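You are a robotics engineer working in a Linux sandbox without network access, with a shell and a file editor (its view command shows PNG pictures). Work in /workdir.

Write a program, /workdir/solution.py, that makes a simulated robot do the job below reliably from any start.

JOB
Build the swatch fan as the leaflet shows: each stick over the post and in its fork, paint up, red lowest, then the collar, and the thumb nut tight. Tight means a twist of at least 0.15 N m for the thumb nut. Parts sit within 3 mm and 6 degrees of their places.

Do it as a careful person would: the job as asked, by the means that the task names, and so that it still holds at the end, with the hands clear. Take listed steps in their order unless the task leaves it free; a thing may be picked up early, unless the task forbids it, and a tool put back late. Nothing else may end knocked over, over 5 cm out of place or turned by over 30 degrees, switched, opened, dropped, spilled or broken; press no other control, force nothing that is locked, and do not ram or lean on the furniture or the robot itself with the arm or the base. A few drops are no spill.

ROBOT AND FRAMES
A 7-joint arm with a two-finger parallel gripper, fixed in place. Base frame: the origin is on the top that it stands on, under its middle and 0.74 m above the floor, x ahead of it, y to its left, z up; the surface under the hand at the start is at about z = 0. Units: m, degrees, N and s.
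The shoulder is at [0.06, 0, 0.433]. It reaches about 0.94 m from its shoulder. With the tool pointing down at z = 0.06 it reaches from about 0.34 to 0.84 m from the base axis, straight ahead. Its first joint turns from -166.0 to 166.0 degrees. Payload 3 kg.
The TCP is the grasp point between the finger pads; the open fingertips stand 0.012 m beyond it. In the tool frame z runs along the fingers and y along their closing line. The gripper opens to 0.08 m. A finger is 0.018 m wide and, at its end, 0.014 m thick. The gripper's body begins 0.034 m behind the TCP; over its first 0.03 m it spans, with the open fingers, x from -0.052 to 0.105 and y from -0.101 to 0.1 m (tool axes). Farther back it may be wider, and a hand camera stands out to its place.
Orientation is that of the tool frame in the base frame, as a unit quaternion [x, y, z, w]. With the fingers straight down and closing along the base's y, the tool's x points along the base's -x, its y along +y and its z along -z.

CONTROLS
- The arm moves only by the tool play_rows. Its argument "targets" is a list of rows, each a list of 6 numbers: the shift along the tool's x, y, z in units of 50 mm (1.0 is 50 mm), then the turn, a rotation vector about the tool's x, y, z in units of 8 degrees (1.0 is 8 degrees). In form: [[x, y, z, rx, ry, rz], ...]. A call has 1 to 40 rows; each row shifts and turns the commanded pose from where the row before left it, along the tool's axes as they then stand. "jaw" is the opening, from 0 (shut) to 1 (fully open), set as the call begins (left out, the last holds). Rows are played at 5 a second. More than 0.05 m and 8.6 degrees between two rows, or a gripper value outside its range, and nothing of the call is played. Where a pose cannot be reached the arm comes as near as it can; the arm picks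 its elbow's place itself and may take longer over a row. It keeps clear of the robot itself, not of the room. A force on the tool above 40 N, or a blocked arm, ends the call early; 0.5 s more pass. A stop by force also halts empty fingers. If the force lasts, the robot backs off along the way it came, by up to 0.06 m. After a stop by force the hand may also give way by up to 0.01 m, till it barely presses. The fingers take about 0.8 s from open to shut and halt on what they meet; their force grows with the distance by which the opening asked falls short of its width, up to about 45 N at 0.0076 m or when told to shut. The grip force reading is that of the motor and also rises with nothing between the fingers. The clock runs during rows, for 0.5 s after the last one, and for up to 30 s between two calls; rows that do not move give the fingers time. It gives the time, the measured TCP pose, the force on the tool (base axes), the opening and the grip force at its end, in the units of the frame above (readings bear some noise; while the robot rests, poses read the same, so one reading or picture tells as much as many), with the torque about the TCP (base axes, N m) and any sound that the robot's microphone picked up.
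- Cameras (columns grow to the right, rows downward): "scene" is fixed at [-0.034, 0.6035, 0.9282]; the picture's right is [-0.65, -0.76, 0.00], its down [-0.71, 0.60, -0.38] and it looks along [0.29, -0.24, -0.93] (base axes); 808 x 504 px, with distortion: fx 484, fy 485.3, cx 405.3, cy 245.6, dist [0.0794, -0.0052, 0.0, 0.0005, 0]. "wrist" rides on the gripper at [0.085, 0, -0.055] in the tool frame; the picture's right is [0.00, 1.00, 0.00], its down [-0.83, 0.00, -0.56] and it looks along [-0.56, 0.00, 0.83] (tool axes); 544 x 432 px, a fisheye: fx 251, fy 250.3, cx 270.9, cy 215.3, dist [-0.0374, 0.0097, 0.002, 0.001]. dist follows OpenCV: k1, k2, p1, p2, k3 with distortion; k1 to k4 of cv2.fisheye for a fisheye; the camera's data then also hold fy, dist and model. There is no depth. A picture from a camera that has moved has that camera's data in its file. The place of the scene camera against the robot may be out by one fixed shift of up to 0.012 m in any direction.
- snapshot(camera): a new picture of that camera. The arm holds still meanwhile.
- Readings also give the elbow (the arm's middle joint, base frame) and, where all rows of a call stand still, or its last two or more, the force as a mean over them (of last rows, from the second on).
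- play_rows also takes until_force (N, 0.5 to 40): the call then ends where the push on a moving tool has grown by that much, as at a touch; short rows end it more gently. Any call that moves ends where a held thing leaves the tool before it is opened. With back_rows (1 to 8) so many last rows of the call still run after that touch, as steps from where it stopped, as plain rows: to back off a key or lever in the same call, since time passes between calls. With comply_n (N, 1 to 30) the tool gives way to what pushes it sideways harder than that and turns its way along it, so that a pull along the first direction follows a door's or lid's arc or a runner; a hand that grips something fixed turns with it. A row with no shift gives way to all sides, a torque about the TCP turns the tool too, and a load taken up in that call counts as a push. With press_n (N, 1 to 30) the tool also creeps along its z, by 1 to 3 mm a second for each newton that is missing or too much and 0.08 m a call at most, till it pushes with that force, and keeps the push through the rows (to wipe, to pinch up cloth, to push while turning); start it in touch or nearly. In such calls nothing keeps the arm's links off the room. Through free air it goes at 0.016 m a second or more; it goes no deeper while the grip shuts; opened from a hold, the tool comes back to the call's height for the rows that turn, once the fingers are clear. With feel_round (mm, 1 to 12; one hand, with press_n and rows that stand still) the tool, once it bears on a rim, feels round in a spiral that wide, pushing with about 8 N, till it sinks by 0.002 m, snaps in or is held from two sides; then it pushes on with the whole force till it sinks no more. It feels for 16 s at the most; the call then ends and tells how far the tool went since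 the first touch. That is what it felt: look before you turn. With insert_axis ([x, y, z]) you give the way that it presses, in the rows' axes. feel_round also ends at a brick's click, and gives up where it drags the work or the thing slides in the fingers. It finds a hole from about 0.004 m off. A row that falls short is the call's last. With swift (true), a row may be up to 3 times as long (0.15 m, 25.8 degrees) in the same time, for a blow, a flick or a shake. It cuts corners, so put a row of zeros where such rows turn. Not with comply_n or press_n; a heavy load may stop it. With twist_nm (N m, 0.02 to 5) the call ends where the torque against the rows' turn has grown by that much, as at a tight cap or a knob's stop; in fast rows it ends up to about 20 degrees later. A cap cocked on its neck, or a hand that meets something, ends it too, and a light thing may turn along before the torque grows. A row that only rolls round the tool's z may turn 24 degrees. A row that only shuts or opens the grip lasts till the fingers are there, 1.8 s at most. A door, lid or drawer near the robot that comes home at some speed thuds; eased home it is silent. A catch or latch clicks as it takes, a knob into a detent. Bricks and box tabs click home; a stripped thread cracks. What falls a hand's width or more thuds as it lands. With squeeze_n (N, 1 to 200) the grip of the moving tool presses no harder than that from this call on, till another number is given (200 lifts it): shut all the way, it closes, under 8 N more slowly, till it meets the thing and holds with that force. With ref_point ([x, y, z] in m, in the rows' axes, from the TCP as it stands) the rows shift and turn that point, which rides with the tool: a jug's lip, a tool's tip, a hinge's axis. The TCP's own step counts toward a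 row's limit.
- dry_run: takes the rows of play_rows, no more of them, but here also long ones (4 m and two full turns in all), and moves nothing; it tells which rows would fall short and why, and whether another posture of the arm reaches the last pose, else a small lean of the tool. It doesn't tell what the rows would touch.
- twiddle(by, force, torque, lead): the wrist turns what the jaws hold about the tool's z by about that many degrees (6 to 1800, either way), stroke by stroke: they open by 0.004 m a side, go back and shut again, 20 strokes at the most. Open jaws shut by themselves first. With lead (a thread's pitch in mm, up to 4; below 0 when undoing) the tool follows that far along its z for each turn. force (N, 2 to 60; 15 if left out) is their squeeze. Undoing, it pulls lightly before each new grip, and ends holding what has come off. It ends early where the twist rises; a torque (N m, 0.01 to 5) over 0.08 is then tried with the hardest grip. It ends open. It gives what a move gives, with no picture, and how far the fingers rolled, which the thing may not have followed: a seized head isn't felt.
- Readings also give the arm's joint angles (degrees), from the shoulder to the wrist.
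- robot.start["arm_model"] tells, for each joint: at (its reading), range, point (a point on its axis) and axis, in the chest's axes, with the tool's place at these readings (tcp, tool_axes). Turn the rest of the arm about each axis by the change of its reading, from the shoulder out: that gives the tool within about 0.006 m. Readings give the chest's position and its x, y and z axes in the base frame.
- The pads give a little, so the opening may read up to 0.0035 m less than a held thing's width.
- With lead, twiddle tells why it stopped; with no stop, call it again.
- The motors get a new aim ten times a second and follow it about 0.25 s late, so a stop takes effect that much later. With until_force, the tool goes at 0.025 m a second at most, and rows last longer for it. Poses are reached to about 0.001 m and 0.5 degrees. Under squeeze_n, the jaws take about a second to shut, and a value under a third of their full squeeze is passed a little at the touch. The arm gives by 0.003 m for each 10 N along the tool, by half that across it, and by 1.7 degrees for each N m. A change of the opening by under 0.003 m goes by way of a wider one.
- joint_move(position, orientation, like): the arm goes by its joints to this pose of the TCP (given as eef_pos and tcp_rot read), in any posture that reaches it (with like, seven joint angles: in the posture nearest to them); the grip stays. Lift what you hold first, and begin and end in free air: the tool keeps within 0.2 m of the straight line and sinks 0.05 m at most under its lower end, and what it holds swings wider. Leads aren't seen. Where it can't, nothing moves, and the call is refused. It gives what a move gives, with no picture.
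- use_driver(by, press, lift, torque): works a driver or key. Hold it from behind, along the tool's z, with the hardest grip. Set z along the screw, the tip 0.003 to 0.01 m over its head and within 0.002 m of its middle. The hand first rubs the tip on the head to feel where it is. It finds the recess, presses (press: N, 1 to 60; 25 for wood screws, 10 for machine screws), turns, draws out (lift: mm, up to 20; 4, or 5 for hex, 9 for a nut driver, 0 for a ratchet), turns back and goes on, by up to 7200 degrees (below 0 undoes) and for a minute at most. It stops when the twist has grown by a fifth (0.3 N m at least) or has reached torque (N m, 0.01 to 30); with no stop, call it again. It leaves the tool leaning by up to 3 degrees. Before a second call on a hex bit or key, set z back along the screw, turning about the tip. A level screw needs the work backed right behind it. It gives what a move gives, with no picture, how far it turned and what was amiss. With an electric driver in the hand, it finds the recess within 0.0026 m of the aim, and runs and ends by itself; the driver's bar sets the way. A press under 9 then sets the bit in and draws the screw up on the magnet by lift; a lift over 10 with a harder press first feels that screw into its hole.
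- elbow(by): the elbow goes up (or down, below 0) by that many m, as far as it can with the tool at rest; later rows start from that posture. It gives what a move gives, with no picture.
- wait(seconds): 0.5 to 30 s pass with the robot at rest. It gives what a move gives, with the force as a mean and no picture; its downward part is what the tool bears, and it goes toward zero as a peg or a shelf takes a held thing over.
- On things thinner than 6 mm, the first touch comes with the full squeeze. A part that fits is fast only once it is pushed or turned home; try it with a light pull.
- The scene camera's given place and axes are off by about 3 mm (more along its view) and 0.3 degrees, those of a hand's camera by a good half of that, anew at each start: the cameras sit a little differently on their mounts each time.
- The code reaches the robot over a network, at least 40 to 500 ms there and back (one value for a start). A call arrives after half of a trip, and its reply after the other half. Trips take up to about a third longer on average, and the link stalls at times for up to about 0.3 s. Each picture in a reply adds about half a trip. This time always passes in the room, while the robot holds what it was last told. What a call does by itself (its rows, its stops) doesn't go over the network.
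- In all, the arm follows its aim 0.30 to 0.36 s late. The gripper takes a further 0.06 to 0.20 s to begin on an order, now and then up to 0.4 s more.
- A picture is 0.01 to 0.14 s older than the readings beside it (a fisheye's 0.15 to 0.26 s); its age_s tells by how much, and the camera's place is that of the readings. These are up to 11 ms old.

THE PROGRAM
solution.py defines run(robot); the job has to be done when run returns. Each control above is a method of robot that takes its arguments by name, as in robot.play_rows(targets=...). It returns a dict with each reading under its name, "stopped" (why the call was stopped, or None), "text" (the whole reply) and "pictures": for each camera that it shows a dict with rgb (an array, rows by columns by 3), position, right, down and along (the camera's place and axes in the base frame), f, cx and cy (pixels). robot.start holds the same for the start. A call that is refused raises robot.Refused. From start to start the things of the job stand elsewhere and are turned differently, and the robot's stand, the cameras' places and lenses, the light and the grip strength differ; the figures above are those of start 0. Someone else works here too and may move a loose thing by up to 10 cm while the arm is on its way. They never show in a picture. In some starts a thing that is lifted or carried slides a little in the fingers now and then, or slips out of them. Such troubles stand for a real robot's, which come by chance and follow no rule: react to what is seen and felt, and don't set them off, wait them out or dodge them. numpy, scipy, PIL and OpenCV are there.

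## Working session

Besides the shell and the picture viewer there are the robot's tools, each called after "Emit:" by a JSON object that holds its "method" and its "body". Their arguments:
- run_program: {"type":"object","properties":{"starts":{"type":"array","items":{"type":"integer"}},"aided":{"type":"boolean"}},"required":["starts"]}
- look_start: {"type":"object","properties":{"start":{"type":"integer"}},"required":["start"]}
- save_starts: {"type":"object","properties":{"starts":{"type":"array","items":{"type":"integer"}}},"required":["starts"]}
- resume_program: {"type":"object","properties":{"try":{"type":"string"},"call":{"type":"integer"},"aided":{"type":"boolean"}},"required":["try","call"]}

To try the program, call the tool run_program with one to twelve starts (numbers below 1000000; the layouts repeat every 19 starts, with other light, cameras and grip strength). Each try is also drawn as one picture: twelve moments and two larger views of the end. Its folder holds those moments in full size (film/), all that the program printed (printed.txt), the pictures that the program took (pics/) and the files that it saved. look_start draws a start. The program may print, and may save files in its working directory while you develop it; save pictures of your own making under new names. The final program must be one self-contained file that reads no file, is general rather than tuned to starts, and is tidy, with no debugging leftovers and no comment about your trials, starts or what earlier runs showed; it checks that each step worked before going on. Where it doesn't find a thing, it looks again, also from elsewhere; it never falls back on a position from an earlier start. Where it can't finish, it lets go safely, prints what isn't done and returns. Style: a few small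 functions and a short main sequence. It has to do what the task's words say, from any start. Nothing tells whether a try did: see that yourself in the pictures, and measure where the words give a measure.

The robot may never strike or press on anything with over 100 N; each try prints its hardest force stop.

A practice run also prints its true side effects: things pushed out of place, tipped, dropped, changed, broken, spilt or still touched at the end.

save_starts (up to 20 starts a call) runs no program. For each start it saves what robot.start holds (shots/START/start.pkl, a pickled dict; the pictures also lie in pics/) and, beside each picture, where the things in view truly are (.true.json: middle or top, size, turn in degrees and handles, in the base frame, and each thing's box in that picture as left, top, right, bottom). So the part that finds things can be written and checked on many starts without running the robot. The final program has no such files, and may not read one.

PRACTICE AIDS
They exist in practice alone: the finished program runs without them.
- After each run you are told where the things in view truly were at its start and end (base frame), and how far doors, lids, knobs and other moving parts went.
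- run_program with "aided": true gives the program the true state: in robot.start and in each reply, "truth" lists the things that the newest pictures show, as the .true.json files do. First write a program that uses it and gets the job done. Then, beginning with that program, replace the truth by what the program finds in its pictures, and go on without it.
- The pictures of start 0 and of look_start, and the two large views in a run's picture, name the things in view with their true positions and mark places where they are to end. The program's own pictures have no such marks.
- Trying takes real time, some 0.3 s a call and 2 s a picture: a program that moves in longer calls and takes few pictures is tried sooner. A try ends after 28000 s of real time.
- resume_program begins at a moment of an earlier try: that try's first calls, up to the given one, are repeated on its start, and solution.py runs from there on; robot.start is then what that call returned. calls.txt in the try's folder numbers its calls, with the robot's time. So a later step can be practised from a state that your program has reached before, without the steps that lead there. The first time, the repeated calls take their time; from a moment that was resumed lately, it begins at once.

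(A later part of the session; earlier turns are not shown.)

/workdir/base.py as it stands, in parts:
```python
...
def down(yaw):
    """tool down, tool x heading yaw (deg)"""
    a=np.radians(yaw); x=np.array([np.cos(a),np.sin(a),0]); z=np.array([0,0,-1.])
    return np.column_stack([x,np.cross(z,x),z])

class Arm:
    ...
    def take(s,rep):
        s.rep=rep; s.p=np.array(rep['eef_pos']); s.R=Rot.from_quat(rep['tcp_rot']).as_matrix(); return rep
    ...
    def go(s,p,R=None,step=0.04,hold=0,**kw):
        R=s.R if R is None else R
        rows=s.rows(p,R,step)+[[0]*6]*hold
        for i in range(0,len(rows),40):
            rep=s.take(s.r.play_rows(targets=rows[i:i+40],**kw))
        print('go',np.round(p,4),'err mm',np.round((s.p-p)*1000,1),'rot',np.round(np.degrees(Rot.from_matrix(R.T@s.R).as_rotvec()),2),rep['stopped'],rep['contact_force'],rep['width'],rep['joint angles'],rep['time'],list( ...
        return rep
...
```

View /workdir/v/a.png

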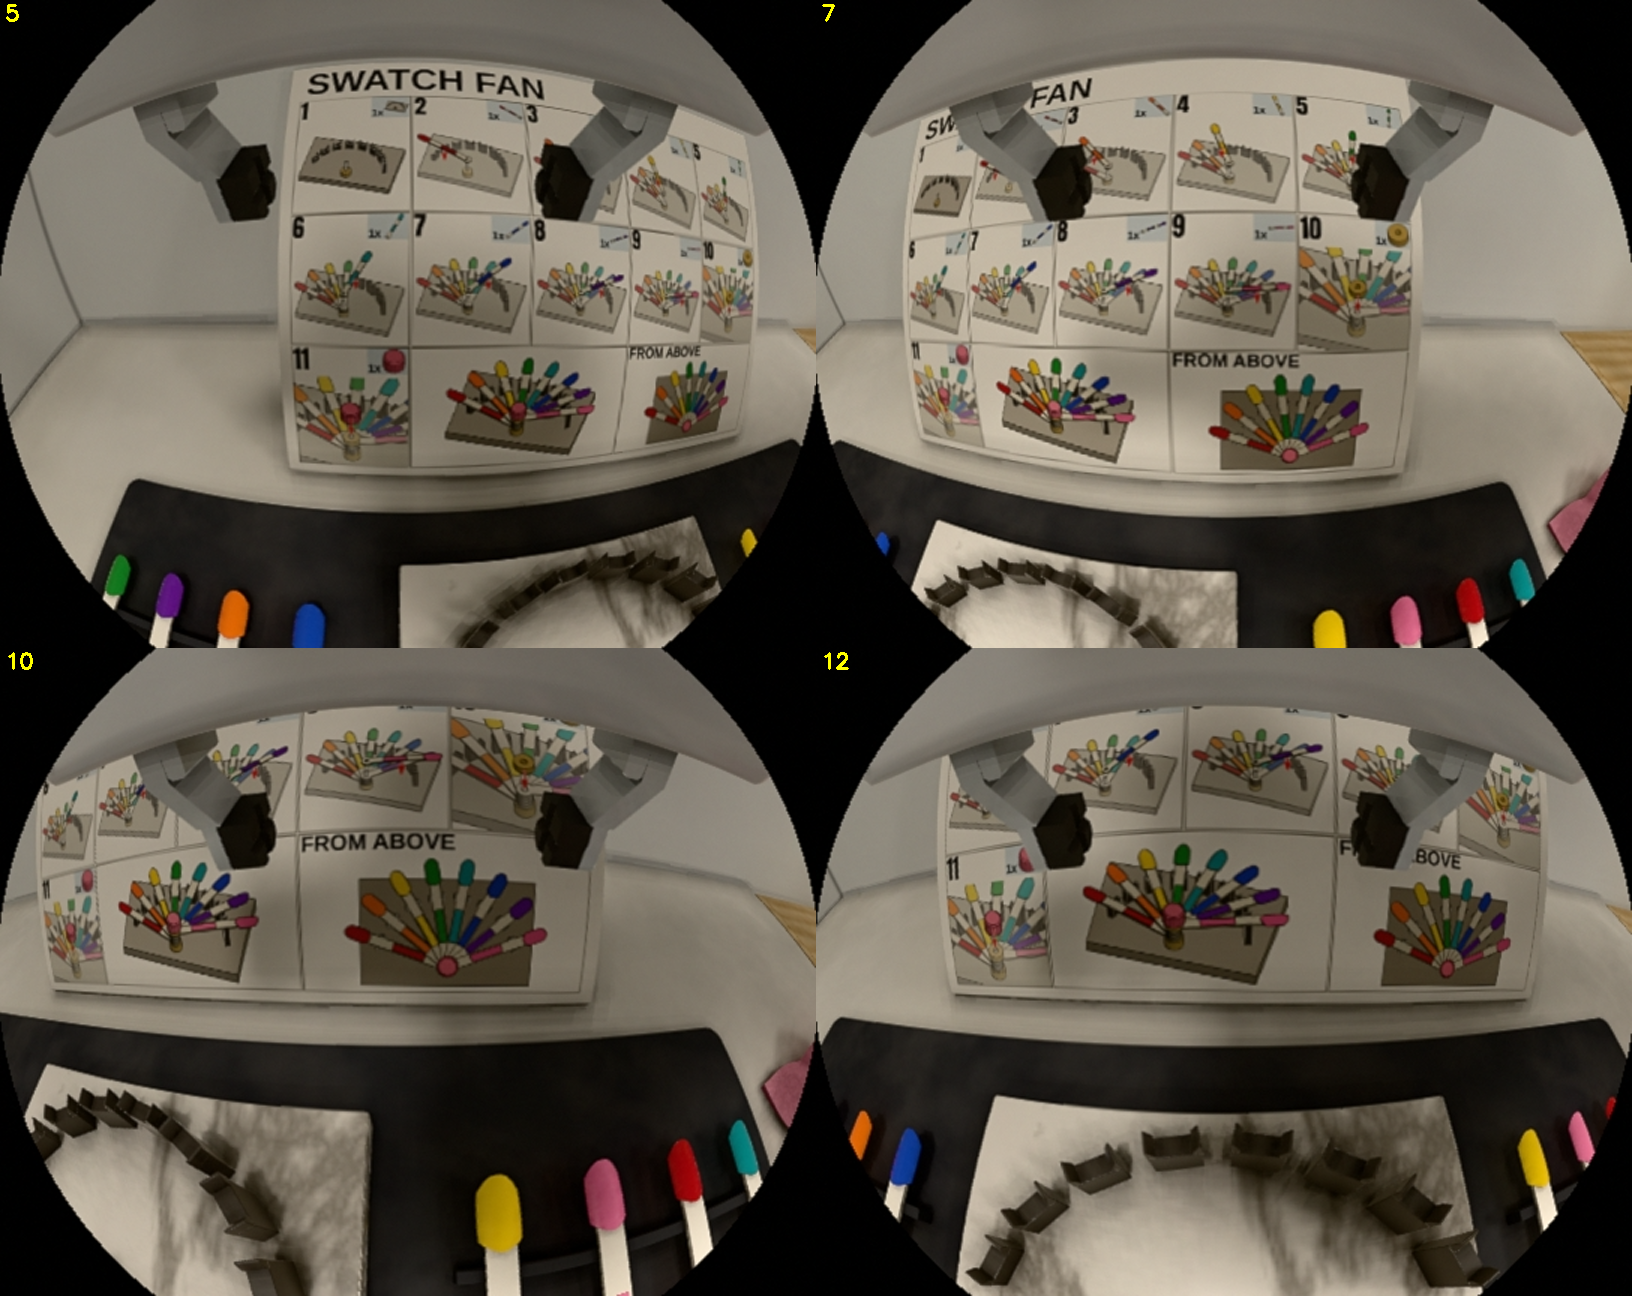

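View /workdir/v/b.png

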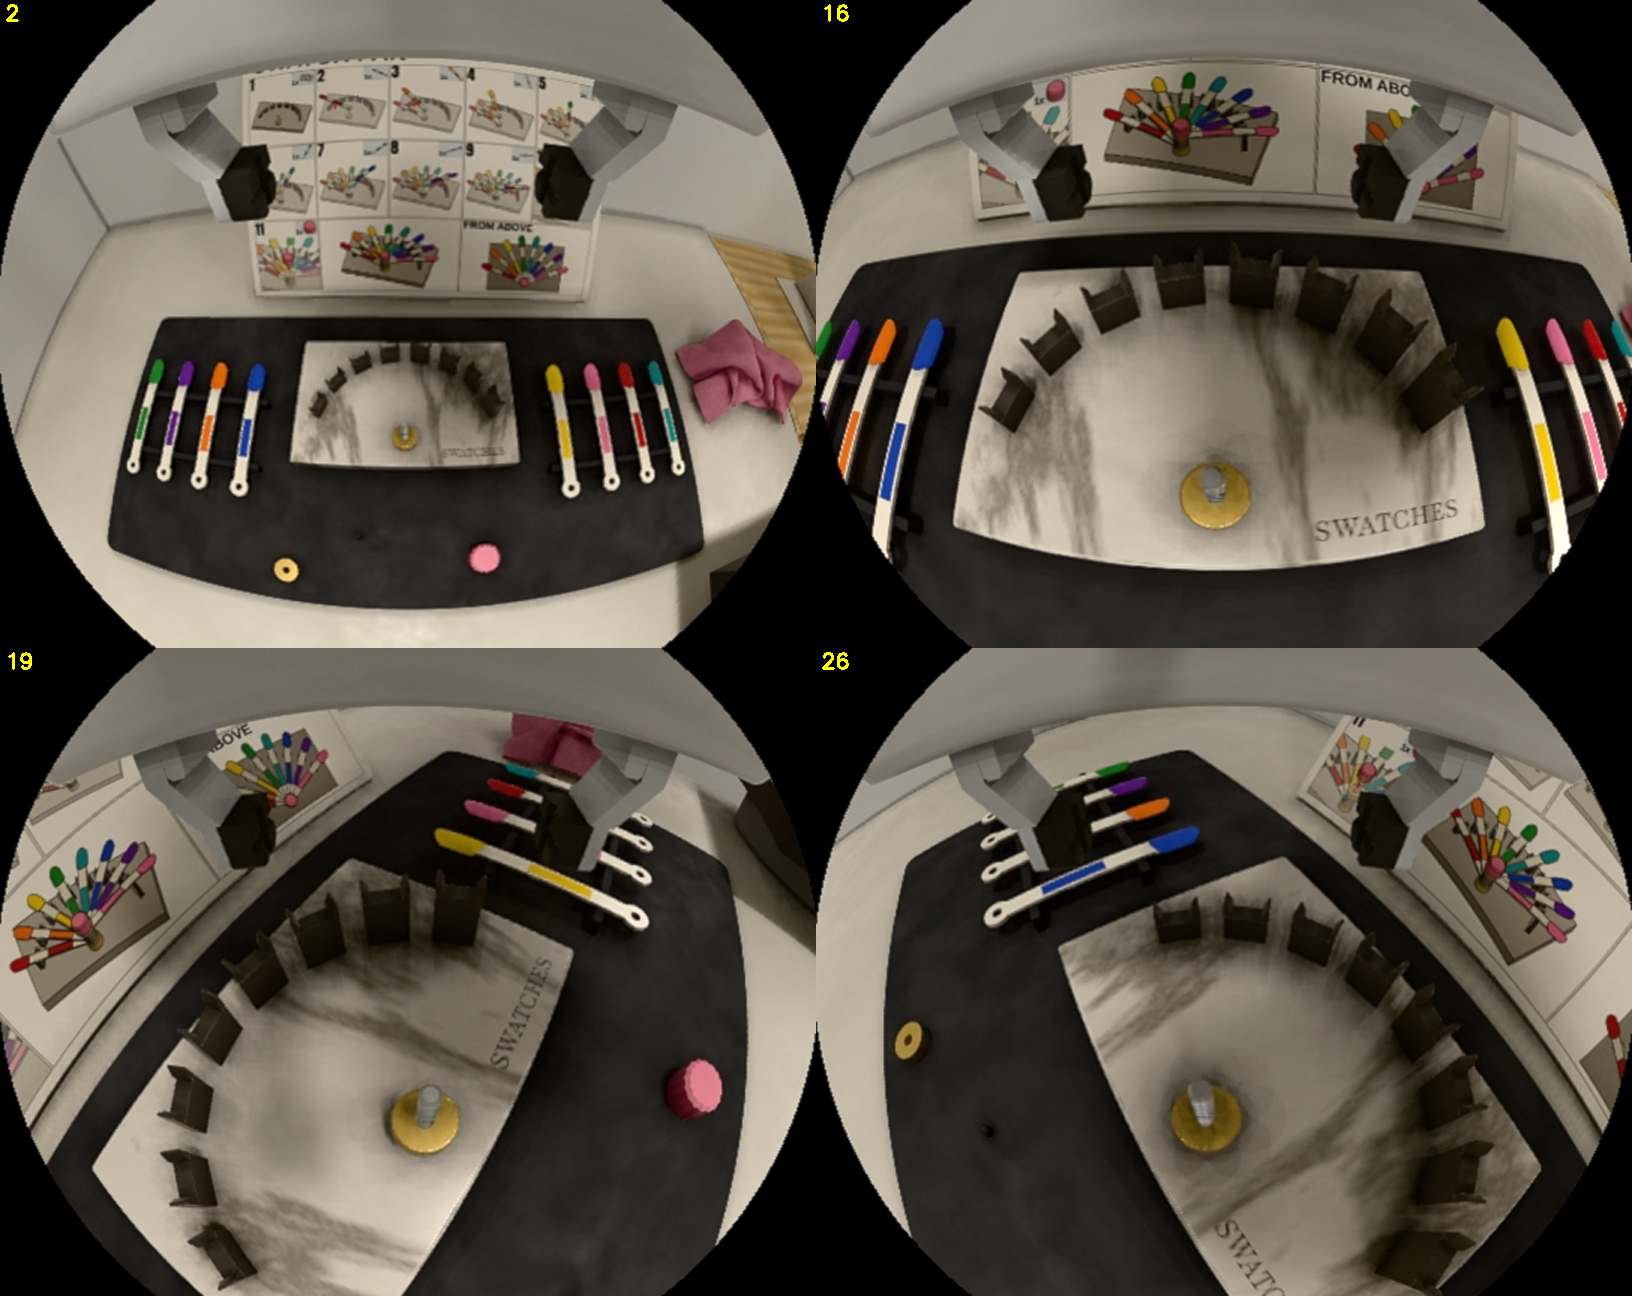

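View /workdir/v/c.png

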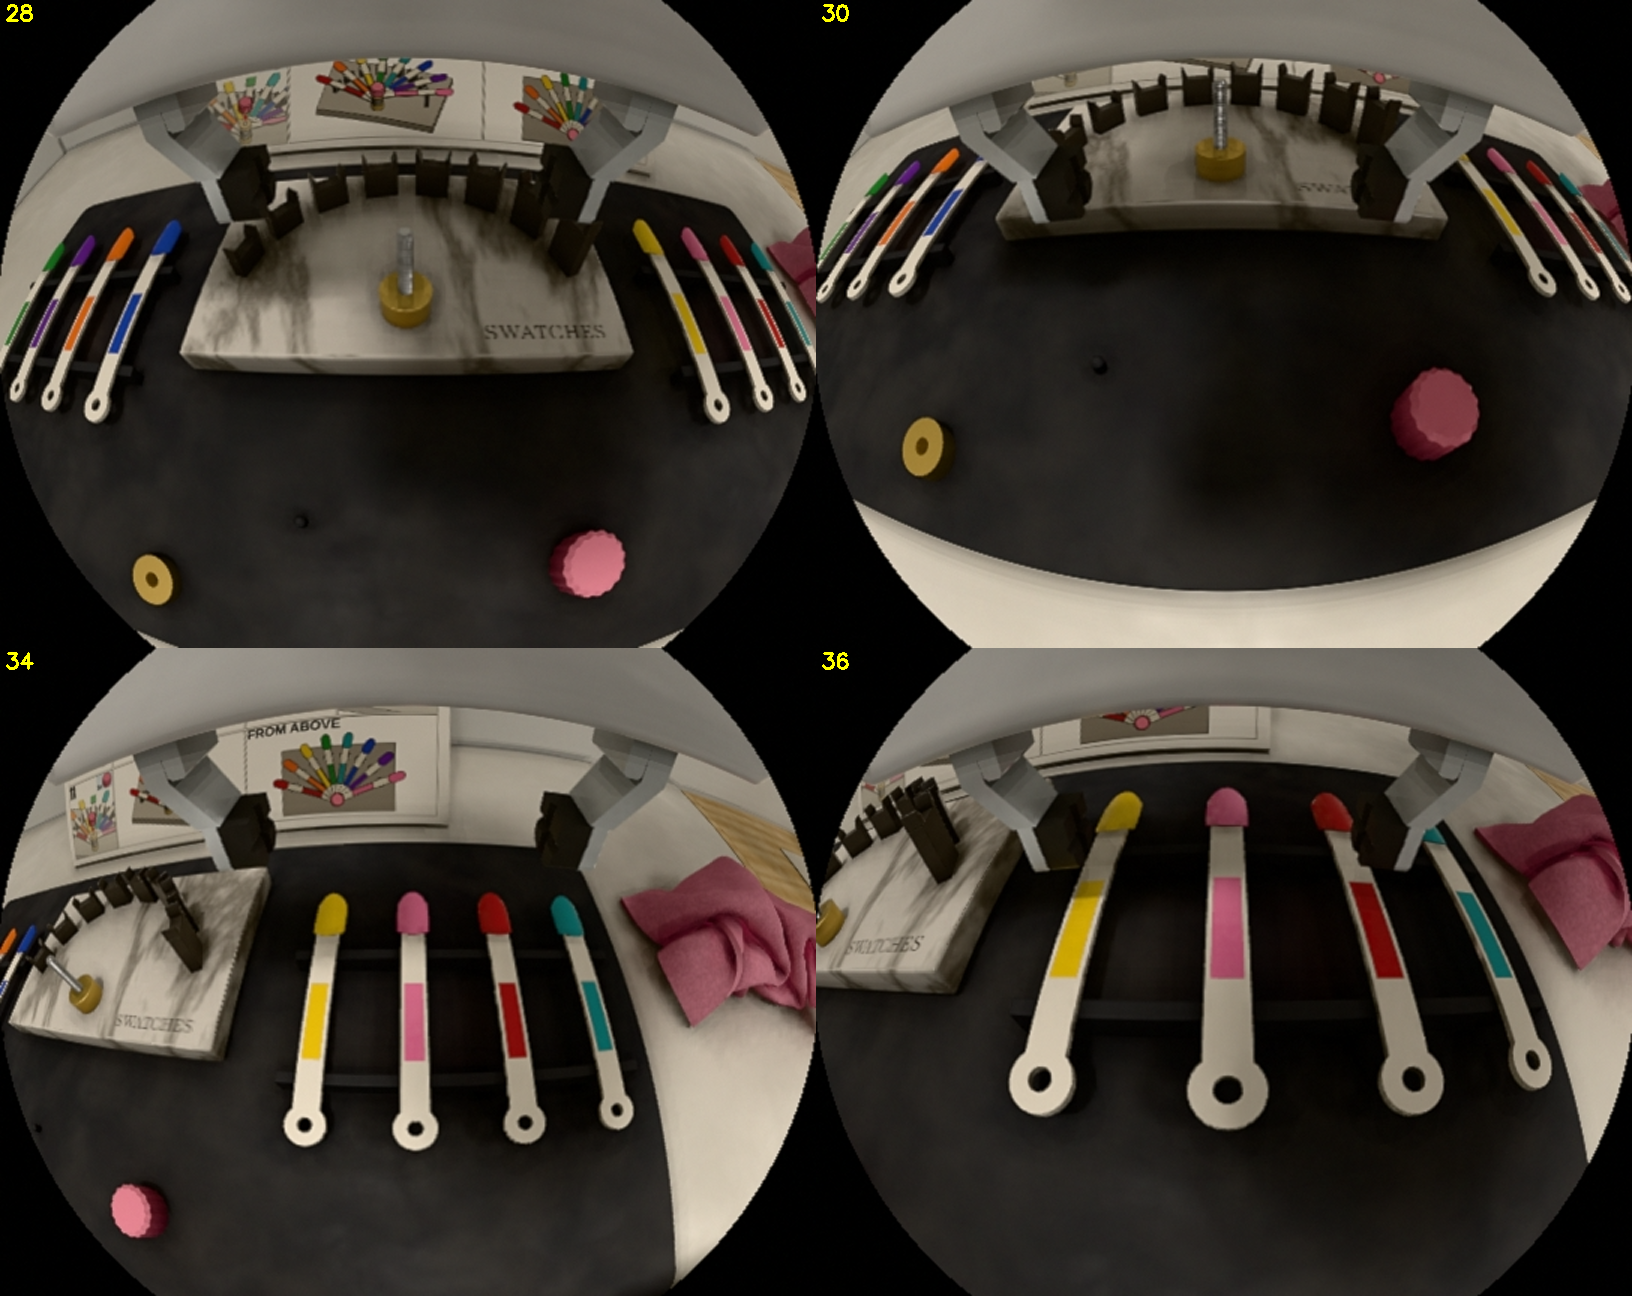

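View /workdir/v/d.png

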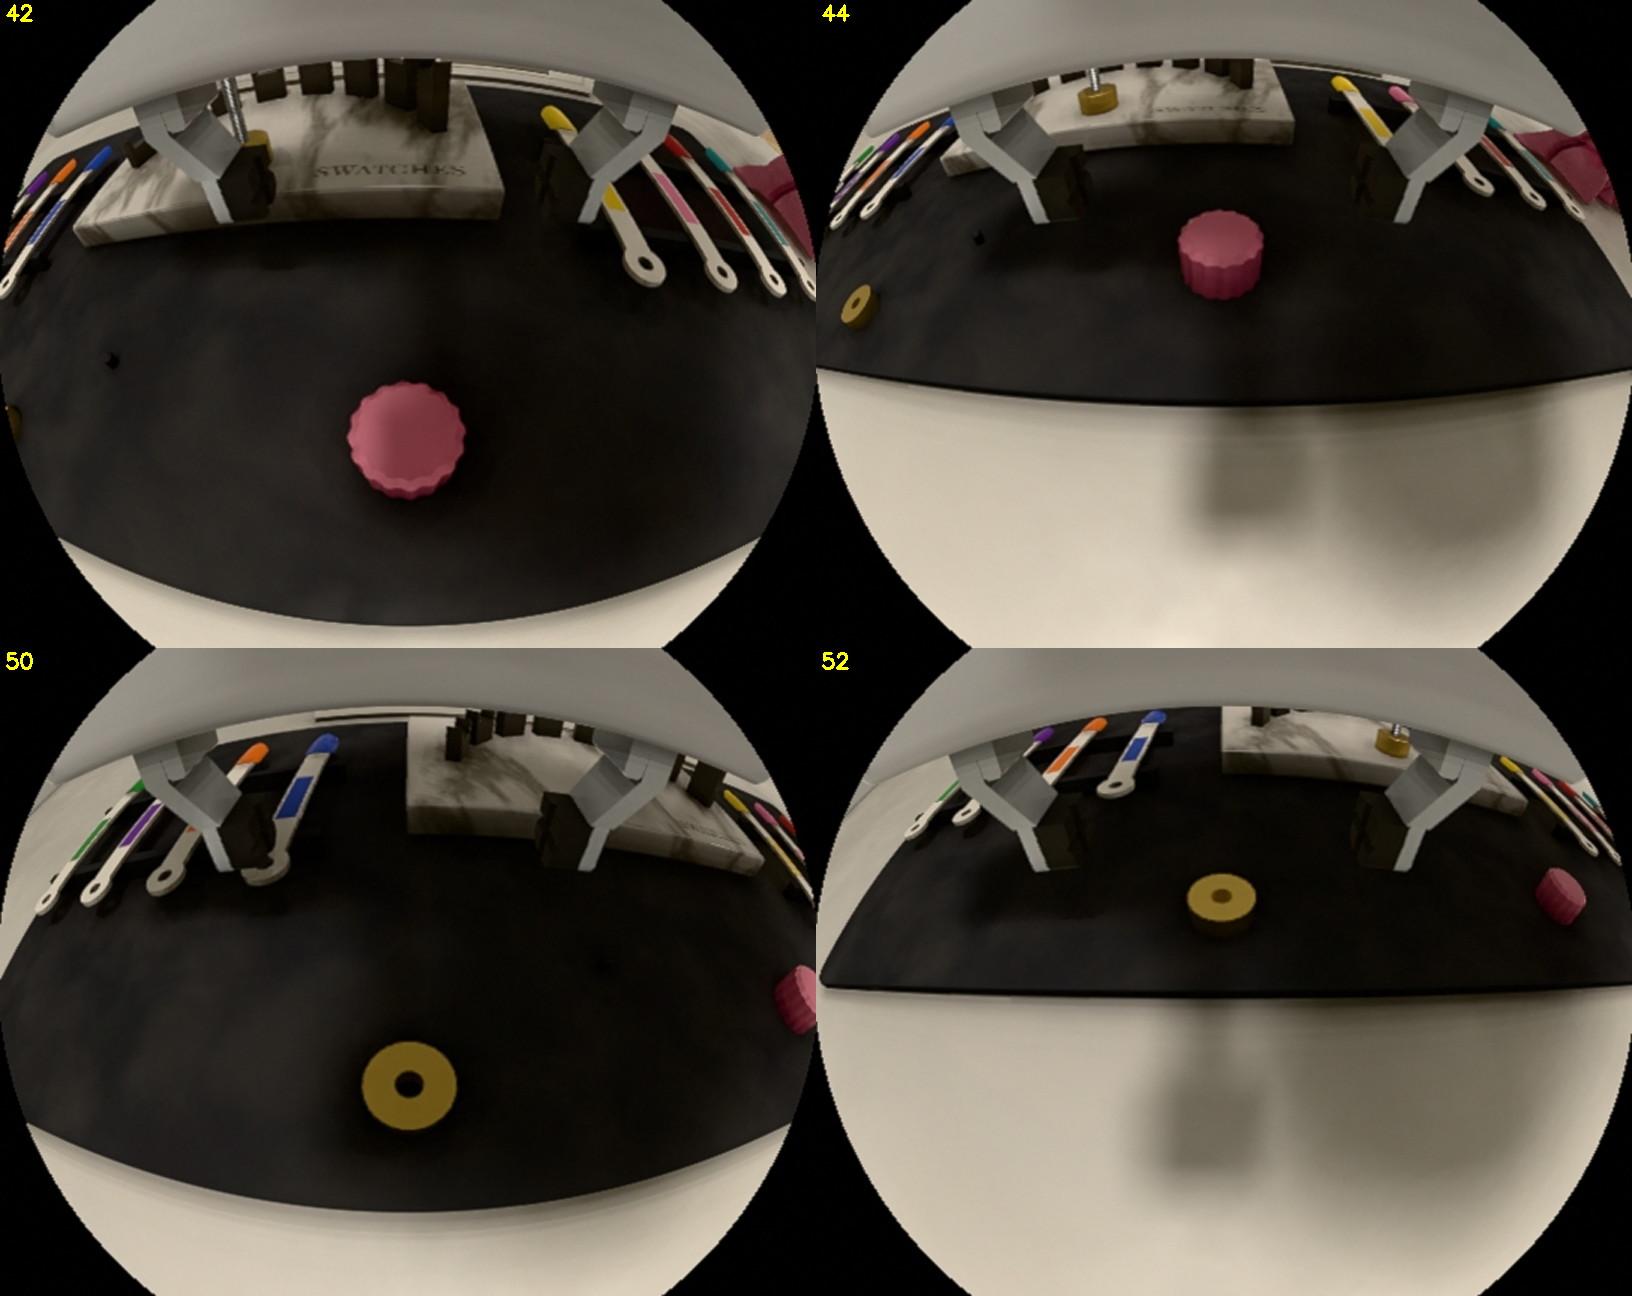

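```bash
cd /workdir; cat > geo.py <<'E'
import json,glob,cv2,numpy as np
from scipy.spatial.transform import Rotation as Rot
def load(run,i,cam='wrist'):
    run=sorted(glob.glob(f'/workdir/runs/{run}*'))[0]
    d=json.load(open(f'{run}/pics/{i:03d}_{cam}.json')); d={k:(np.array(v) if isinstance(v,list) else v) for k,v in d.items()}
    d['rgb']=cv2.imread(f'{run}/pics/{i:03d}_{cam}.png')[:,:,::-1].copy(); return d
def proj(c,P):
    P=np.asarray(P,float); q=(P-c['position'])@np.array([c['right'],c['down'],c['along']]).T
    k=c['dist']
    if c['model']=='fisheye':
        r=np.hypot(q[...,0],q[...,1])+1e-12; th=np.arctan2(r,q[...,2]); t2=th*th
        s=th*(1+t2*(k[0]+t2*(k[1]+t2*(k[2]+t2*k[3]))))/r; x=q[...,0]*s;y=q[...,1]*s
    else:
        a=q[...,0]/q[...,2];b=q[...,1]/q[...,2];r2=a*a+b*b;g=1+r2*(k[0]+r2*(k[1]+r2*k[4]))
        x=a*g+2*k[2]*a*b+k[3]*(r2+2*a*a);y=b*g+k[2]*(r2+2*b*b)+2*k[3]*a*b
    return np.stack([c['f']*x+c['cx'],c['fy']*y+c['cy']],-1)
def ray(c,uv):
    K=np.array([[c['f'],0,c['cx']],[0,c['fy'],c['cy']],[0,0,1]]);uv=np.array(uv,float).reshape(-1,1,2)
    n=(cv2.fisheye.undistortPoints(uv,K,c['dist']) if c['model']=='fisheye' else cv2.undistortPoints(uv,K,c['dist'])).reshape(-1,2)
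    d=n[:,:1]*c['right']+n[:,1:]*c['down']+c['along']; return d/np.linalg.norm(d,axis=1,keepdims=True)
def plane(c,o,ex,ey,w,h,res,gamma=1):
    """image centred on o, ex to right, ey up"""
    X,Y=np.meshgrid((np.arange(w)-w/2)*res,-(np.arange(h)-h/2)*res)
    uv=proj(c,np.array(o)+X[...,None]*np.array(ex)+Y[...,None]*np.array(ey)).astype(np.float32)
    im=cv2.remap(c['rgb'],uv[...,0],uv[...,1],cv2.INTER_CUBIC)[:,:,::-1]
    return np.ascontiguousarray((255*(im/255.)**gamma).astype(np.uint8))
def grid(im,res,step=0.005,major=2):
    h,w=im.shape[:2]; ov=im.copy()
    for k in range(-100,100):
        d=int(round(k*step/res)); col=(0,0,255) if k==0 else (0,255,0) if k%major==0 else (255,160,0)
        cv2.line(ov,(w//2+d,0),(w//2+d,h),col,1);cv2.line(ov,(0,h//2+d),(w,h//2+d),col,1)
    return cv2.addWeighted(ov,0.35,im,0.65,0)
E
cat > /tmp/a.py <<'E'
import sys; sys.path.insert(0,'/workdir')
from geo import *
def tri(obs):
    A=np.zeros((3,3));b=np.zeros(3);L=[]
    for i,(x,y) in obs:
        c=load('002',i); x%=816;y%=648
        uv=[543-((x+.5)/1.5-.5),431-((y+.5)/1.5-.5)]
        d=ray(c,uv)[0];M=np.eye(3)-np.outer(d,d);A+=M;b+=M@c['position'];L.append((M,c['position']))
    P=np.linalg.solve(A,b);return P.round(4),[round(1000*np.linalg.norm(M@(P-p)),1) for M,p in L]
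print('posttop',tri([(16,(1212,477)),(19,(430,1095)),(26,(1198,1088)),(28,(405,231)),(30,(1220,82))]))
print('FR',tri([(16,(1485,527)),(19,(573,949)),(28,(633,352)),(2,(520,461))]))
print('FL',tri([(16,(953,524)),(26,(1058,948)),(28,(180,352)),(2,(291,461))]))
print('BL',tri([(16,(1020,271)),(26,(1285,856)),(19,(92,1167)),(2,(305,341))]))
print('BR',tri([(16,(1420,272)),(26,(1541,1167)),(19,(351,858)),(2,(505,342))]))
print('hole',tri([(34,(415,1128)),(36,(1227,1089)),(28,(763,396)),(2,(611,481))]))
ex=[0,-1,0];ey=[1,0,0];ez=[0,0,1]
a=grid(plane(load('002',36),[0.326,0.289,0.021],ey,[0,1,0],1500,300,0.0001,0.7),0.0001)
b=grid(plane(load('002',34),[0.326,0.289,0.021],ey,[0,1,0],1500,300,0.0001,0.7),0.0001)
c=grid(plane(load('002',19),[0.326,0.341,0.020],ey,ez,1500,300,0.0001,0.7),0.0001)
cv2.imwrite('/workdir/v/a.png',np.vstack([a,b,c]))
E
python3 /tmp/a.py
```

```text
posttop (array([0.32  , 0.4918, 0.0697]), [np.float64(0.4), np.float64(1.7), np.float64(2.3), np.float64(0.7), np.float64(1.6)])
FR (array([0.2964, 0.3874, 0.0261]), [np.float64(0.7), np.float64(0.9), np.float64(0.6), np.float64(0.4)])
FL (array([0.2956, 0.5943, 0.0275]), [np.float64(1.0), np.float64(1.0), np.float64(0.1), np.float64(0.2)])
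BL (array([0.4256, 0.5964, 0.0245]), [np.float64(0.5), np.float64(1.3), np.float64(1.9), np.float64(1.1)])
BR (array([0.4233, 0.3878, 0.026 ]), [np.float64(0.2), np.float64(1.9), np.float64(0.9), np.float64(0.9)])
hole (array([0.2662, 0.2909, 0.021 ]), [np.float64(0.7), np.float64(0.2), np.float64(0.4), np.float64(0.8)])
```

View /workdir/v/a.png

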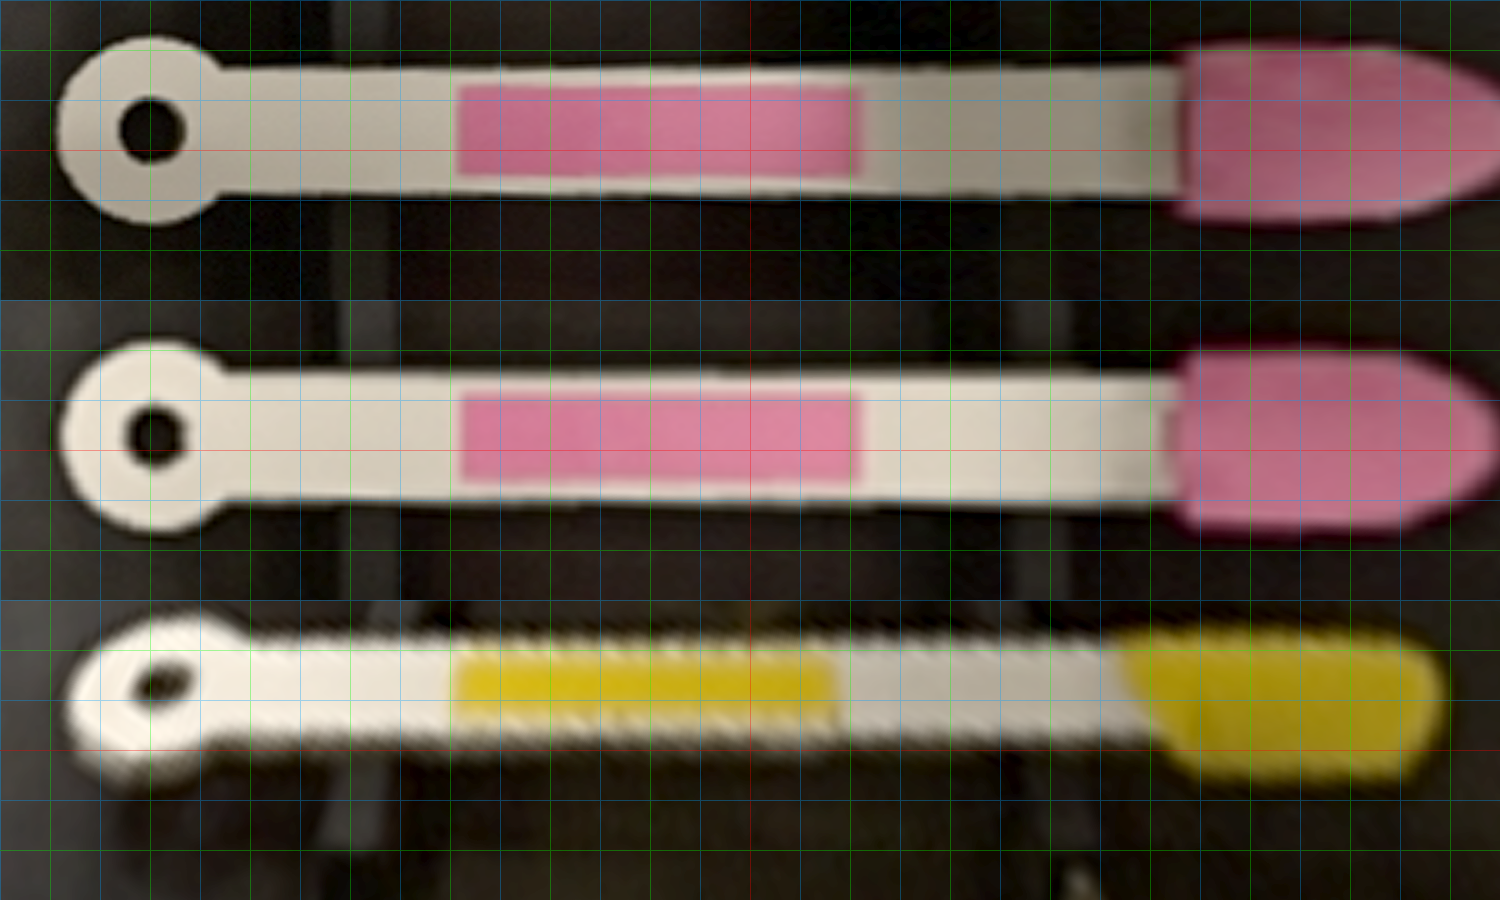

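```bash
cd /workdir; cat base.py > solution.py; cat >> solution.py <<'E'
def run(robot):
    a=Arm(robot)
    T={t['name']:t for t in robot.start['truth']}
    c=np.array(T['swatch stand']['centre']); yaw=T['swatch stand']['yaw']; c[2]=0
    B=Rot.from_euler('z',yaw,degrees=True).as_matrix()
    W=lambda u,v,z: c+B@np.array([u,v,z])
    R0=down(yaw-90)
    def show(tag,r):
        a.take(r); print(tag,r['time'],np.round((a.p-W(0,0,0.12))*1000,1),r['tcp_rot'],r['contact_force'],r.get('mean force'),r['ft_torque'],r['width'],r['finger_force'],r['stopped'])
    a.go(W(0,-0.05,0.3),R0)
    a.go(W(0,0,0.12),R0)
    for i in range(3):
        s=robot.snapshot(camera='wrist')['pictures']['wrist']; print(s['position'],s['along'],s['right'],s['age_s'])
    for i in range(3): show('wait',robot.wait(seconds=0.5))
    print(a.rep['text'])
    for i in range(3): show('zero',robot.play_rows(targets=[[0]*6]))
    for ax in range(3):
        for d in (0.3,0.3,0.3,0.3,-0.3,-0.3,-0.3,-0.3,2,-2):
            row=[0]*6; row[ax]=d/50
            show(f'ax{ax} {d}',robot.play_rows(targets=[row]))
    for d in (10,10,-10,-10):
        show(f'z {d}',robot.play_rows(targets=[[0,0,d/50/4,0,0,0]]*4))
    show('wait',robot.wait(seconds=0.5))
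    a.go(W(0,-0.1,0.12),R0,jaw=0)
    a.go(W(0,-0.1,0.03),R0)
    show('touch',robot.play_rows(targets=[[0,0,1/50,0,0,0]]*20,until_force=3)); print(a.rep['text'])
    show('wait',robot.wait(seconds=0.5))
    show('zero',robot.play_rows(targets=[[0]*6]*3))
    for i in range(4): show('dn',robot.play_rows(targets=[[0,0,.5/50,0,0,0]]+[[0]*6]*3))
    a.go(W(0,-0.1,0.12),R0,jaw=1)
E
```

```text
(no output)
```

Emit:
{"method": "run_program", "body": {"starts": [8], "aided": true}}

```text
start 8: the program ran to its end; ended at 66 s after 56 calls; force stops 0; side effects: none; picture: runs/003_start8/film.png
truly, at the start (base frame, m): red swatch stick middle [0.326, 0.243, 0.021], turned -90.0 degrees; orange swatch stick middle [0.326, 0.691, 0.021], turned -90.0 degrees; yellow swatch stick middle [0.326, 0.335, 0.021], turned -90.0 degrees; green swatch stick middle [0.326, 0.783, 0.021], turned -90.0 degrees; teal swatch stick middle [0.326, 0.197, 0.021], turned -90.0 degrees; blue swatch stick middle [0.326, 0.645, 0.021], turned -90.0 degrees; purple swatch stick middle [0.326, 0.737, 0.021], turned -90.0 degrees; pink swatch stick middle [0.326, 0.289, 0.021], turned -90.0 degrees; gold collar middle [0.191, 0.594, 0.01], turned -175.0 degrees; thumb nut middle [0.208, 0.421, 0.015], turned -153.0 degrees; black work board middle [0.315, 0.49, 0.009], turned -90.0 degrees; swatch stand middle [0.36, 0.49, 0.037], turned -90.0 degrees
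truly, at the end (base frame, m): red swatch stick middle [0.326, 0.243, 0.021], turned -90.0 degrees; orange swatch stick middle [0.326, 0.691, 0.021], turned -90.0 degrees; yellow swatch stick middle [0.326, 0.335, 0.021], turned -90.0 degrees; green swatch stick middle [0.326, 0.783, 0.021], turned -90.0 degrees; teal swatch stick middle [0.326, 0.197, 0.021], turned -90.0 degrees; blue swatch stick middle [0.326, 0.645, 0.021], turned -90.0 degrees; purple swatch stick middle [0.326, 0.737, 0.021], turned -90.0 degrees; pink swatch stick middle [0.326, 0.289, 0.021], turned -90.0 degrees; gold collar middle [0.191, 0.594, 0.01], turned -175.0 degrees; thumb nut middle [0.208, 0.421, 0.015], turned -153.0 degrees; black work board middle [0.315, 0.49, 0.009], turned -90.0 degrees; swatch stand middle [0.36, 0.49, 0.037], turned -90.0 degrees; leaflet middle [0.595, 0.467, 0.133], turned -91.0 degrees
8.6] [-0.001, 1.0, 0.0, 0.0] [-0.1, -1.2, -0.2] None [0.02, 0.0, 0.01] 0.0799 0.1 None
z -10 46.0 [ 0.6  2.3 -9.6] [0.0, 1.0, 0.0, 0.0] [0.4, -0.1, -0.1] None [0.01, 0.02, -0.01] 0.0799 0.0 None
z -10 47.7 [0.  1.7 0. ] [0.0, 1.0, 0.0, 0.0] [-0.2, -1.0, 1.0] None [0.0, 0.01, -0.01] 0.0799 0.1 None
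wait 48.8 [0.  1.8 0.1] [0.0, 1.0, 0.0, 0.0] [-0.9, 1.1, -0.2] [0.13, -0.04, -0.09] [0.0, 0.04, 0.0] 0.0799 0.2 None
go [0.26 0.49 0.12] err mm [ 0.5 -1.1 -0.9] rot [-0.23 -0.11  0.  ] None [0.3, 0.2, 0.5] 0.0001 [72.6, 31.3, -4.1, 129.3, 6.4, 19.4, 63.2] 50.2 []
go [0.26 0.49 0.03] err mm [-0.9  0.3  1.3] rot [0.11 0.11 0.  ] None [-0.4, -0.1, -0.4] 0.0001 [71.1, 45.2, -2.1, 122.9, 7.4, 12.2, 62.3] 51.6 []
touch 55.5 [-100.3    0.5 -101.6] [0.0, 1.0, -0.001, -0.001] [0.3, -0.9, -0.1] None [-0.01, -0.01, 0.03] 0.0001 31.2 stopped in row 16: the force on the tool changed by as much as was asked; the commanded pose now lies on the row's line, as far along as the tool got
time: 55.5
eef_pos: [0.2597, 0.4905, 0.0184]
tcp_rot: [0.0, 1.0, -0.001, -0.001]
contact_force: [0.3, -0.9, -0.1]
ft_torque: [-0.01, -0.01, 0.03]
width: 0.0001
finger_force: 31.2
joint angles: [70.9, 47.3, -1.9, 121.6, 7.5, 11.3, 62.2]
elbow: [0.1564, 0.2734, 0.5869]
joints allow a turn about the tool's z of: [90.0, -320.0]
chest position: [-0.0, 0.0, 0.433]
chest axes: [[1.0, 0.0, 0.0], [0.0, 1.0, 0.0], [0.0, 0.0, 1.0]]
stopped in row 16: the force on the tool changed by as much as was asked; the commanded pose now lies on the row's line, as far along as the tool got
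wait 56.6 [-100.3    0.5 -101.6] [0.0, 1.0, -0.001, -0.001] [0.9, 0.7, -0.1] [0.15, -0.1, -0.02] [0.01, 0.0, 0.03] 0.0001 31.6 None
zero 58.1 [-100.3    0.5 -101.6] [0.0, 1.0, -0.001, -0.001] [1.3, 0.9, 0.1] [0.28, -0.13, 0.17] [-0.01, 0.0, -0.01] 0.0001 31.8 None
dn 59.7 [ -99.4    1.3 -101.7] [0.0, 1.0, -0.001, -0.001] [0.5, -0.1, 0.0] [-0.17, 0.03, 0.03] [-0.02, 0.01, 0.01] 0.0001 31.4 None
dn 61.3 [ -99.4    1.3 -101.8] [0.0, 1.0, -0.001, -0.001] [-0.3, -0.3, 2.7] [-0.48, -0.94, 2.38] [0.02, -0.04, 0.0] 0.0001 31.4 None
dn 62.9 [ -99.4    1.3 -101.8] [0.0, 1.0, -0.001, -0.001] [-0.3, -1.3, 2.0] [-0.39, -0.88, 2.88] [0.01, -0.02, -0.05] 0.0001 31.7 None
dn 64.5 [ -99.4    1.3 -101.8] [0.0, 1.0, -0.001, -0.001] [-1.1, -2.4, 5.5] [-0.85, -2.46, 5.22] [-0.01, -0.03, 0.0] 0.0001 32.3 None
go [0.26 0.49 0.12] err mm [ 0.4 -0.8 -1.7] rot [-0.11 -0.    0.  ] None [-0.5, -0.1, 0.0] 0.0802 [72.7, 31.5, -4.1, 129.2, 6.5, 19.4, 63.1] 65.9 []
```

```bash
cd /workdir; head -62 runs/003*/printed.txt | cut -c1-150
```

```text
go [0.31 0.49 0.3 ] err mm [-0.3 -1.3 -0.7] rot [0.11 0.11 0.  ] None [1.0, -1.1, -0.2] 0.0799 [67.8, 10.4, -5.0, 126.3, 1.4, 43.5, 61.9] 2.0 []
go [0.36 0.49 0.12] err mm [-1.   0.7  1.5] rot [0. 0. 0.] None [-0.1, 0.1, -0.5] 0.0799 [64.0, 35.7, -4.8, 119.5, 6.6, 25.1, 54.0] 3.8 []
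[0.2732 0.4913 0.1765] [ 5.614e-01  3.000e-04 -8.276e-01] [0.e+00 1.e+00 4.e-04] 0.238
[0.2731 0.4913 0.1764] [ 5.616e-01  5.000e-04 -8.274e-01] [-1.e-04  1.e+00  4.e-04] 0.223
[0.2731 0.4913 0.1765] [ 5.617e-01  5.000e-04 -8.273e-01] [-1.e-04  1.e+00  5.e-04] 0.209
wait 5.6 [-1.2  0.6  1.5] [0.0, 1.0, 0.0, 0.0] [0.5, -0.8, -0.1] [0.07, -0.17, -0.13] [0.03, 0.01, -0.02] 0.0799 0.0 None
wait 6.7 [-1.2  0.6  1.5] [0.0, 1.0, 0.0, 0.0] [0.5, 0.4, 0.2] [0.07, -0.11, 0.22] [-0.01, 0.0, -0.05] 0.0799 0.1 None
wait 7.9 [-1.2  0.6  1.5] [0.0, 1.0, 0.0, 0.0] [0.0, -0.8, 0.4] [-0.38, -0.39, 0.14] [0.02, -0.04, 0.02] 0.0799 0.0 None
time: 7.9
eef_pos: [0.3588, 0.4906, 0.1215]
tcp_rot: [0.0, 1.0, 0.0, 0.0]
contact_force: [0.0, -0.8, 0.4]
mean force: [-0.38, -0.39, 0.14]
ft_torque: [0.02, -0.04, 0.02]
width: 0.0799
finger_force: 0.0
joint angles: [64.0, 35.6, -4.8, 119.6, 6.6, 25.0, 54.0]
elbow: [0.1766, 0.2253, 0.6412]
chest position: [-0.0, 0.0, 0.433]
chest axes: [[1.0, 0.0, 0.0], [0.0, 1.0, 0.0], [0.0, 0.0, 1.0]]
zero 8.9 [-1.2  0.6  1.4] [0.0, 1.0, 0.0, 0.0] [-1.0, 0.5, -0.2] [-0.16, -0.11, 0.11] [-0.02, -0.01, 0.01] 0.0799 0.1 None
zero 9.9 [-1.2  0.6  1.4] [0.0, 1.0, 0.0, 0.0] [0.1, -1.0, -0.2] [0.11, -0.13, 0.31] [-0.01, -0.01, -0.02] 0.0799 0.1 None
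zero 10.9 [-1.2  0.6  1.4] [0.0, 1.0, 0.0, 0.0] [0.1, 0.1, -0.3] [0.33, 0.05, 0.01] [0.01, -0.01, 0.0] 0.0799 0.1 None
ax0 0.3 11.9 [-0.3  1.4  1.4] [0.0, 1.0, 0.0, 0.0] [-0.4, 0.3, 0.0] None [0.0, 0.02, 0.02] 0.0799 0.1 None
ax0 0.3 12.9 [-0.2  1.7  0.2] [0.0, 1.0, 0.0, 0.0] [-0.6, 0.0, -0.2] None [-0.02, -0.03, -0.03] 0.0799 0.0 None
ax0 0.3 13.9 [-0.2  1.7  0.2] [0.0, 1.0, 0.0, 0.0] [0.4, 0.3, 0.1] None [0.0, 0.03, -0.02] 0.0799 0.0 None
ax0 0.3 14.9 [-0.9  2.   1.3] [0.0, 1.0, 0.0, 0.0] [0.7, 0.0, -0.4] None [0.0, -0.01, -0.05] 0.0799 0.1 None
ax0 -0.3 16.0 [0.  1.5 1.3] [0.0, 1.0, 0.0, 0.0] [0.1, 1.0, -0.3] None [-0.03, -0.03, 0.02] 0.0799 0.0 None
ax0 -0.3 17.0 [-0.2  1.3  0.3] [0.0, 1.0, 0.0, 0.0] [-0.1, -0.5, 1.1] None [0.0, 0.0, 0.0] 0.0799 0.1 None
ax0 -0.3 18.0 [0.5 2.2 0.3] [0.0, 1.0, 0.0, 0.0] [-0.3, 0.9, 0.4] None [0.0, 0.02, -0.02] 0.0799 0.2 None
ax0 -0.3 19.0 [0.4 2.2 0.2] [0.0, 1.0, 0.0, 0.0] [-0.1, -0.1, -0.8] None [-0.03, -0.01, 0.01] 0.0799 0.0 None
ax0 2 20.0 [-0.8  2.1  0.2] [0.0, 1.0, 0.0, 0.0] [-0.5, 0.1, 0.7] None [0.0, 0.01, -0.01] 0.0799 0.0 None
ax0 -2 21.0 [1.6 1.9 0.2] [-0.001, 1.0, 0.0, 0.0] [-0.3, 0.2, 0.4] None [0.0, 0.03, 0.0] 0.0799 0.0 None
ax1 0.3 22.0 [1.6 2.  0.2] [0.0, 1.0, 0.0, 0.0] [-0.1, 0.6, 0.2] None [0.02, 0.0, -0.01] 0.0799 0.1 None
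ax1 0.3 23.0 [0.7 2.8 1.3] [0.0, 1.0, 0.0, 0.0] [0.7, -0.4, -0.5] None [-0.01, 0.0, -0.03] 0.0799 0.1 None
ax1 0.3 24.0 [0.7 2.8 1.3] [0.0, 1.0, 0.0, 0.0] [1.2, 0.1, 0.2] None [-0.02, -0.02, 0.02] 0.0799 0.1 None
ax1 0.3 25.1 [0.7 2.8 1.3] [0.0, 1.0, 0.0, 0.0] [0.2, -1.1, -0.3] None [0.04, 0.02, -0.03] 0.0799 0.0 None
ax1 -0.3 26.1 [0.7 2.8 1.3] [0.0, 1.0, 0.0, 0.0] [-0.5, 0.5, -0.4] None [0.03, 0.0, -0.03] 0.0799 0.0 None
ax1 -0.3 27.1 [0.7 2.8 1.3] [0.0, 1.0, 0.0, 0.0] [-0.4, 0.1, 0.1] None [0.05, 0.02, 0.01] 0.0799 0.0 None
ax1 -0.3 28.1 [1.5 2.2 0.1] [-0.001, 1.0, 0.0, 0.0] [0.4, 0.7, -1.0] None [0.0, -0.02, -0.01] 0.0799 0.1 None
ax1 -0.3 29.1 [1.5 2.1 0. ] [0.0, 1.0, 0.0, 0.0] [-0.4, -0.1, -0.2] None [-0.02, 0.03, 0.0] 0.0799 0.0 None
ax1 2 30.1 [ 0.2  3.6 -0.1] [0.0, 1.0, 0.0, 0.0] [0.0, -0.5, -0.1] None [-0.01, 0.01, 0.04] 0.0799 0.1 None
ax1 -2 31.1 [ 0.   2.2 -0.1] [0.0, 1.0, 0.0, 0.0] [-0.1, 0.3, 0.8] None [0.01, -0.02, 0.0] 0.0799 0.0 None
ax2 0.3 32.1 [0.8 1.7 0. ] [-0.001, 1.0, 0.0, 0.0] [-0.6, -0.2, 0.3] None [0.05, 0.0, 0.01] 0.0799 0.0 None
ax2 0.3 33.1 [0.7 1.7 0.1] [0.0, 1.0, 0.0, 0.0] [-0.2, -0.5, -0.1] None [0.01, 0.02, 0.01] 0.0799 0.1 None
ax2 0.3 34.1 [0.7 1.7 0.1] [0.0, 1.0, 0.0, 0.0] [1.3, -0.6, -0.2] None [0.02, 0.0, -0.01] 0.0799 0.0 None
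ax2 0.3 35.2 [0.7 1.7 0. ] [0.0, 1.0, 0.0, 0.0] [0.2, 0.2, 0.3] None [-0.02, 0.0, -0.01] 0.0799 0.0 None
ax2 -0.3 36.2 [0.7 1.7 0.1] [0.0, 1.0, 0.0, 0.0] [1.1, 0.1, -0.6] None [-0.02, -0.03, 0.01] 0.0799 0.0 None
ax2 -0.3 37.2 [0.7 1.7 0.1] [0.0, 1.0, 0.0, 0.0] [0.5, -0.2, 0.0] None [-0.02, 0.02, 0.02] 0.0799 0.1 None
ax2 -0.3 38.2 [0.7 1.7 0. ] [0.0, 1.0, 0.0, 0.0] [0.7, -0.5, -0.5] None [-0.02, 0.02, 0.05] 0.0799 0.0 None
ax2 -0.3 39.2 [0.9 1.6 1.2] [0.0, 1.0, 0.0, 0.0] [0.8, 0.1, 0.2] None [0.02, 0.0, -0.01] 0.0799 0.0 None
ax2 2 40.2 [ 0.8  1.8 -1. ] [0.0, 1.0, 0.0, 0.0] [-0.9, 0.3, -0.1] None [-0.01, -0.01, 0.01] 0.0799 0.1 None
ax2 -2 41.2 [0.8 1.7 0.8] [0.0, 1.0, 0.0, 0.0] [0.2, 0.1, 0.0] None [-0.01, -0.02, -0.01] 0.0799 0.1 None
z 10 42.8 [ 0.8  1.7 -9.2] [0.0, 1.0, 0.0, 0.0] [-0.4, -0.1, 0.1] None [-0.02, 0.01, 0.01] 0.0799 0.0 None
z 10 44.4 [  1.2   1.5 -18.6] [-0.001, 1.0, 0.0, 0.0] [-0.1, -1.2, -0.2] None [0.02, 0.0, 0.01] 0.0799 0.1 None
z -10 46.0 [ 0.6  2.3 -9.6] [0.0, 1.0, 0.0, 0.0] [0.4, -0.1, -0.1] None [0.01, 0.02, -0.01] 0.0799 0.0 None
z -10 47.7 [0.  1.7 0. ] [0.0, 1.0, 0.0, 0.0] [-0.2, -1.0, 1.0] None [0.0, 0.01, -0.01] 0.0799 0.1 None
wait 48.8 [0.  1.8 0.1] [0.0, 1.0, 0.0, 0.0] [-0.9, 1.1, -0.2] [0.13, -0.04, -0.09] [0.0, 0.04, 0.0] 0.0799 0.2 None
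go [0.26 0.49 0.12] err mm [ 0.5 -1.1 -0.9] rot [-0.23 -0.11  0.  ] None [0.3, 0.2, 0.5] 0.0001 [72.6, 31.3, -4.1, 129.3, 6.4, 19.4, 63.2] 50.2 []
go [0.26 0.49 0.03] err mm [-0.9  0.3  1.3] rot [0.11 0.11 0.  ] None [-0.4, -0.1, -0.4] 0.0001 [71.1, 45.2, -2.1, 122.9, 7.4, 12.2, 62.3] 51.6 []
touch 55.5 [-100.3    0.5 -101.6] [0.0, 1.0, -0.001, -0.001] [0.3, -0.9, -0.1] None [-0.01, -0.01, 0.03] 0.0001 31.2 stopped in row 16: the force on t
time: 55.5
```

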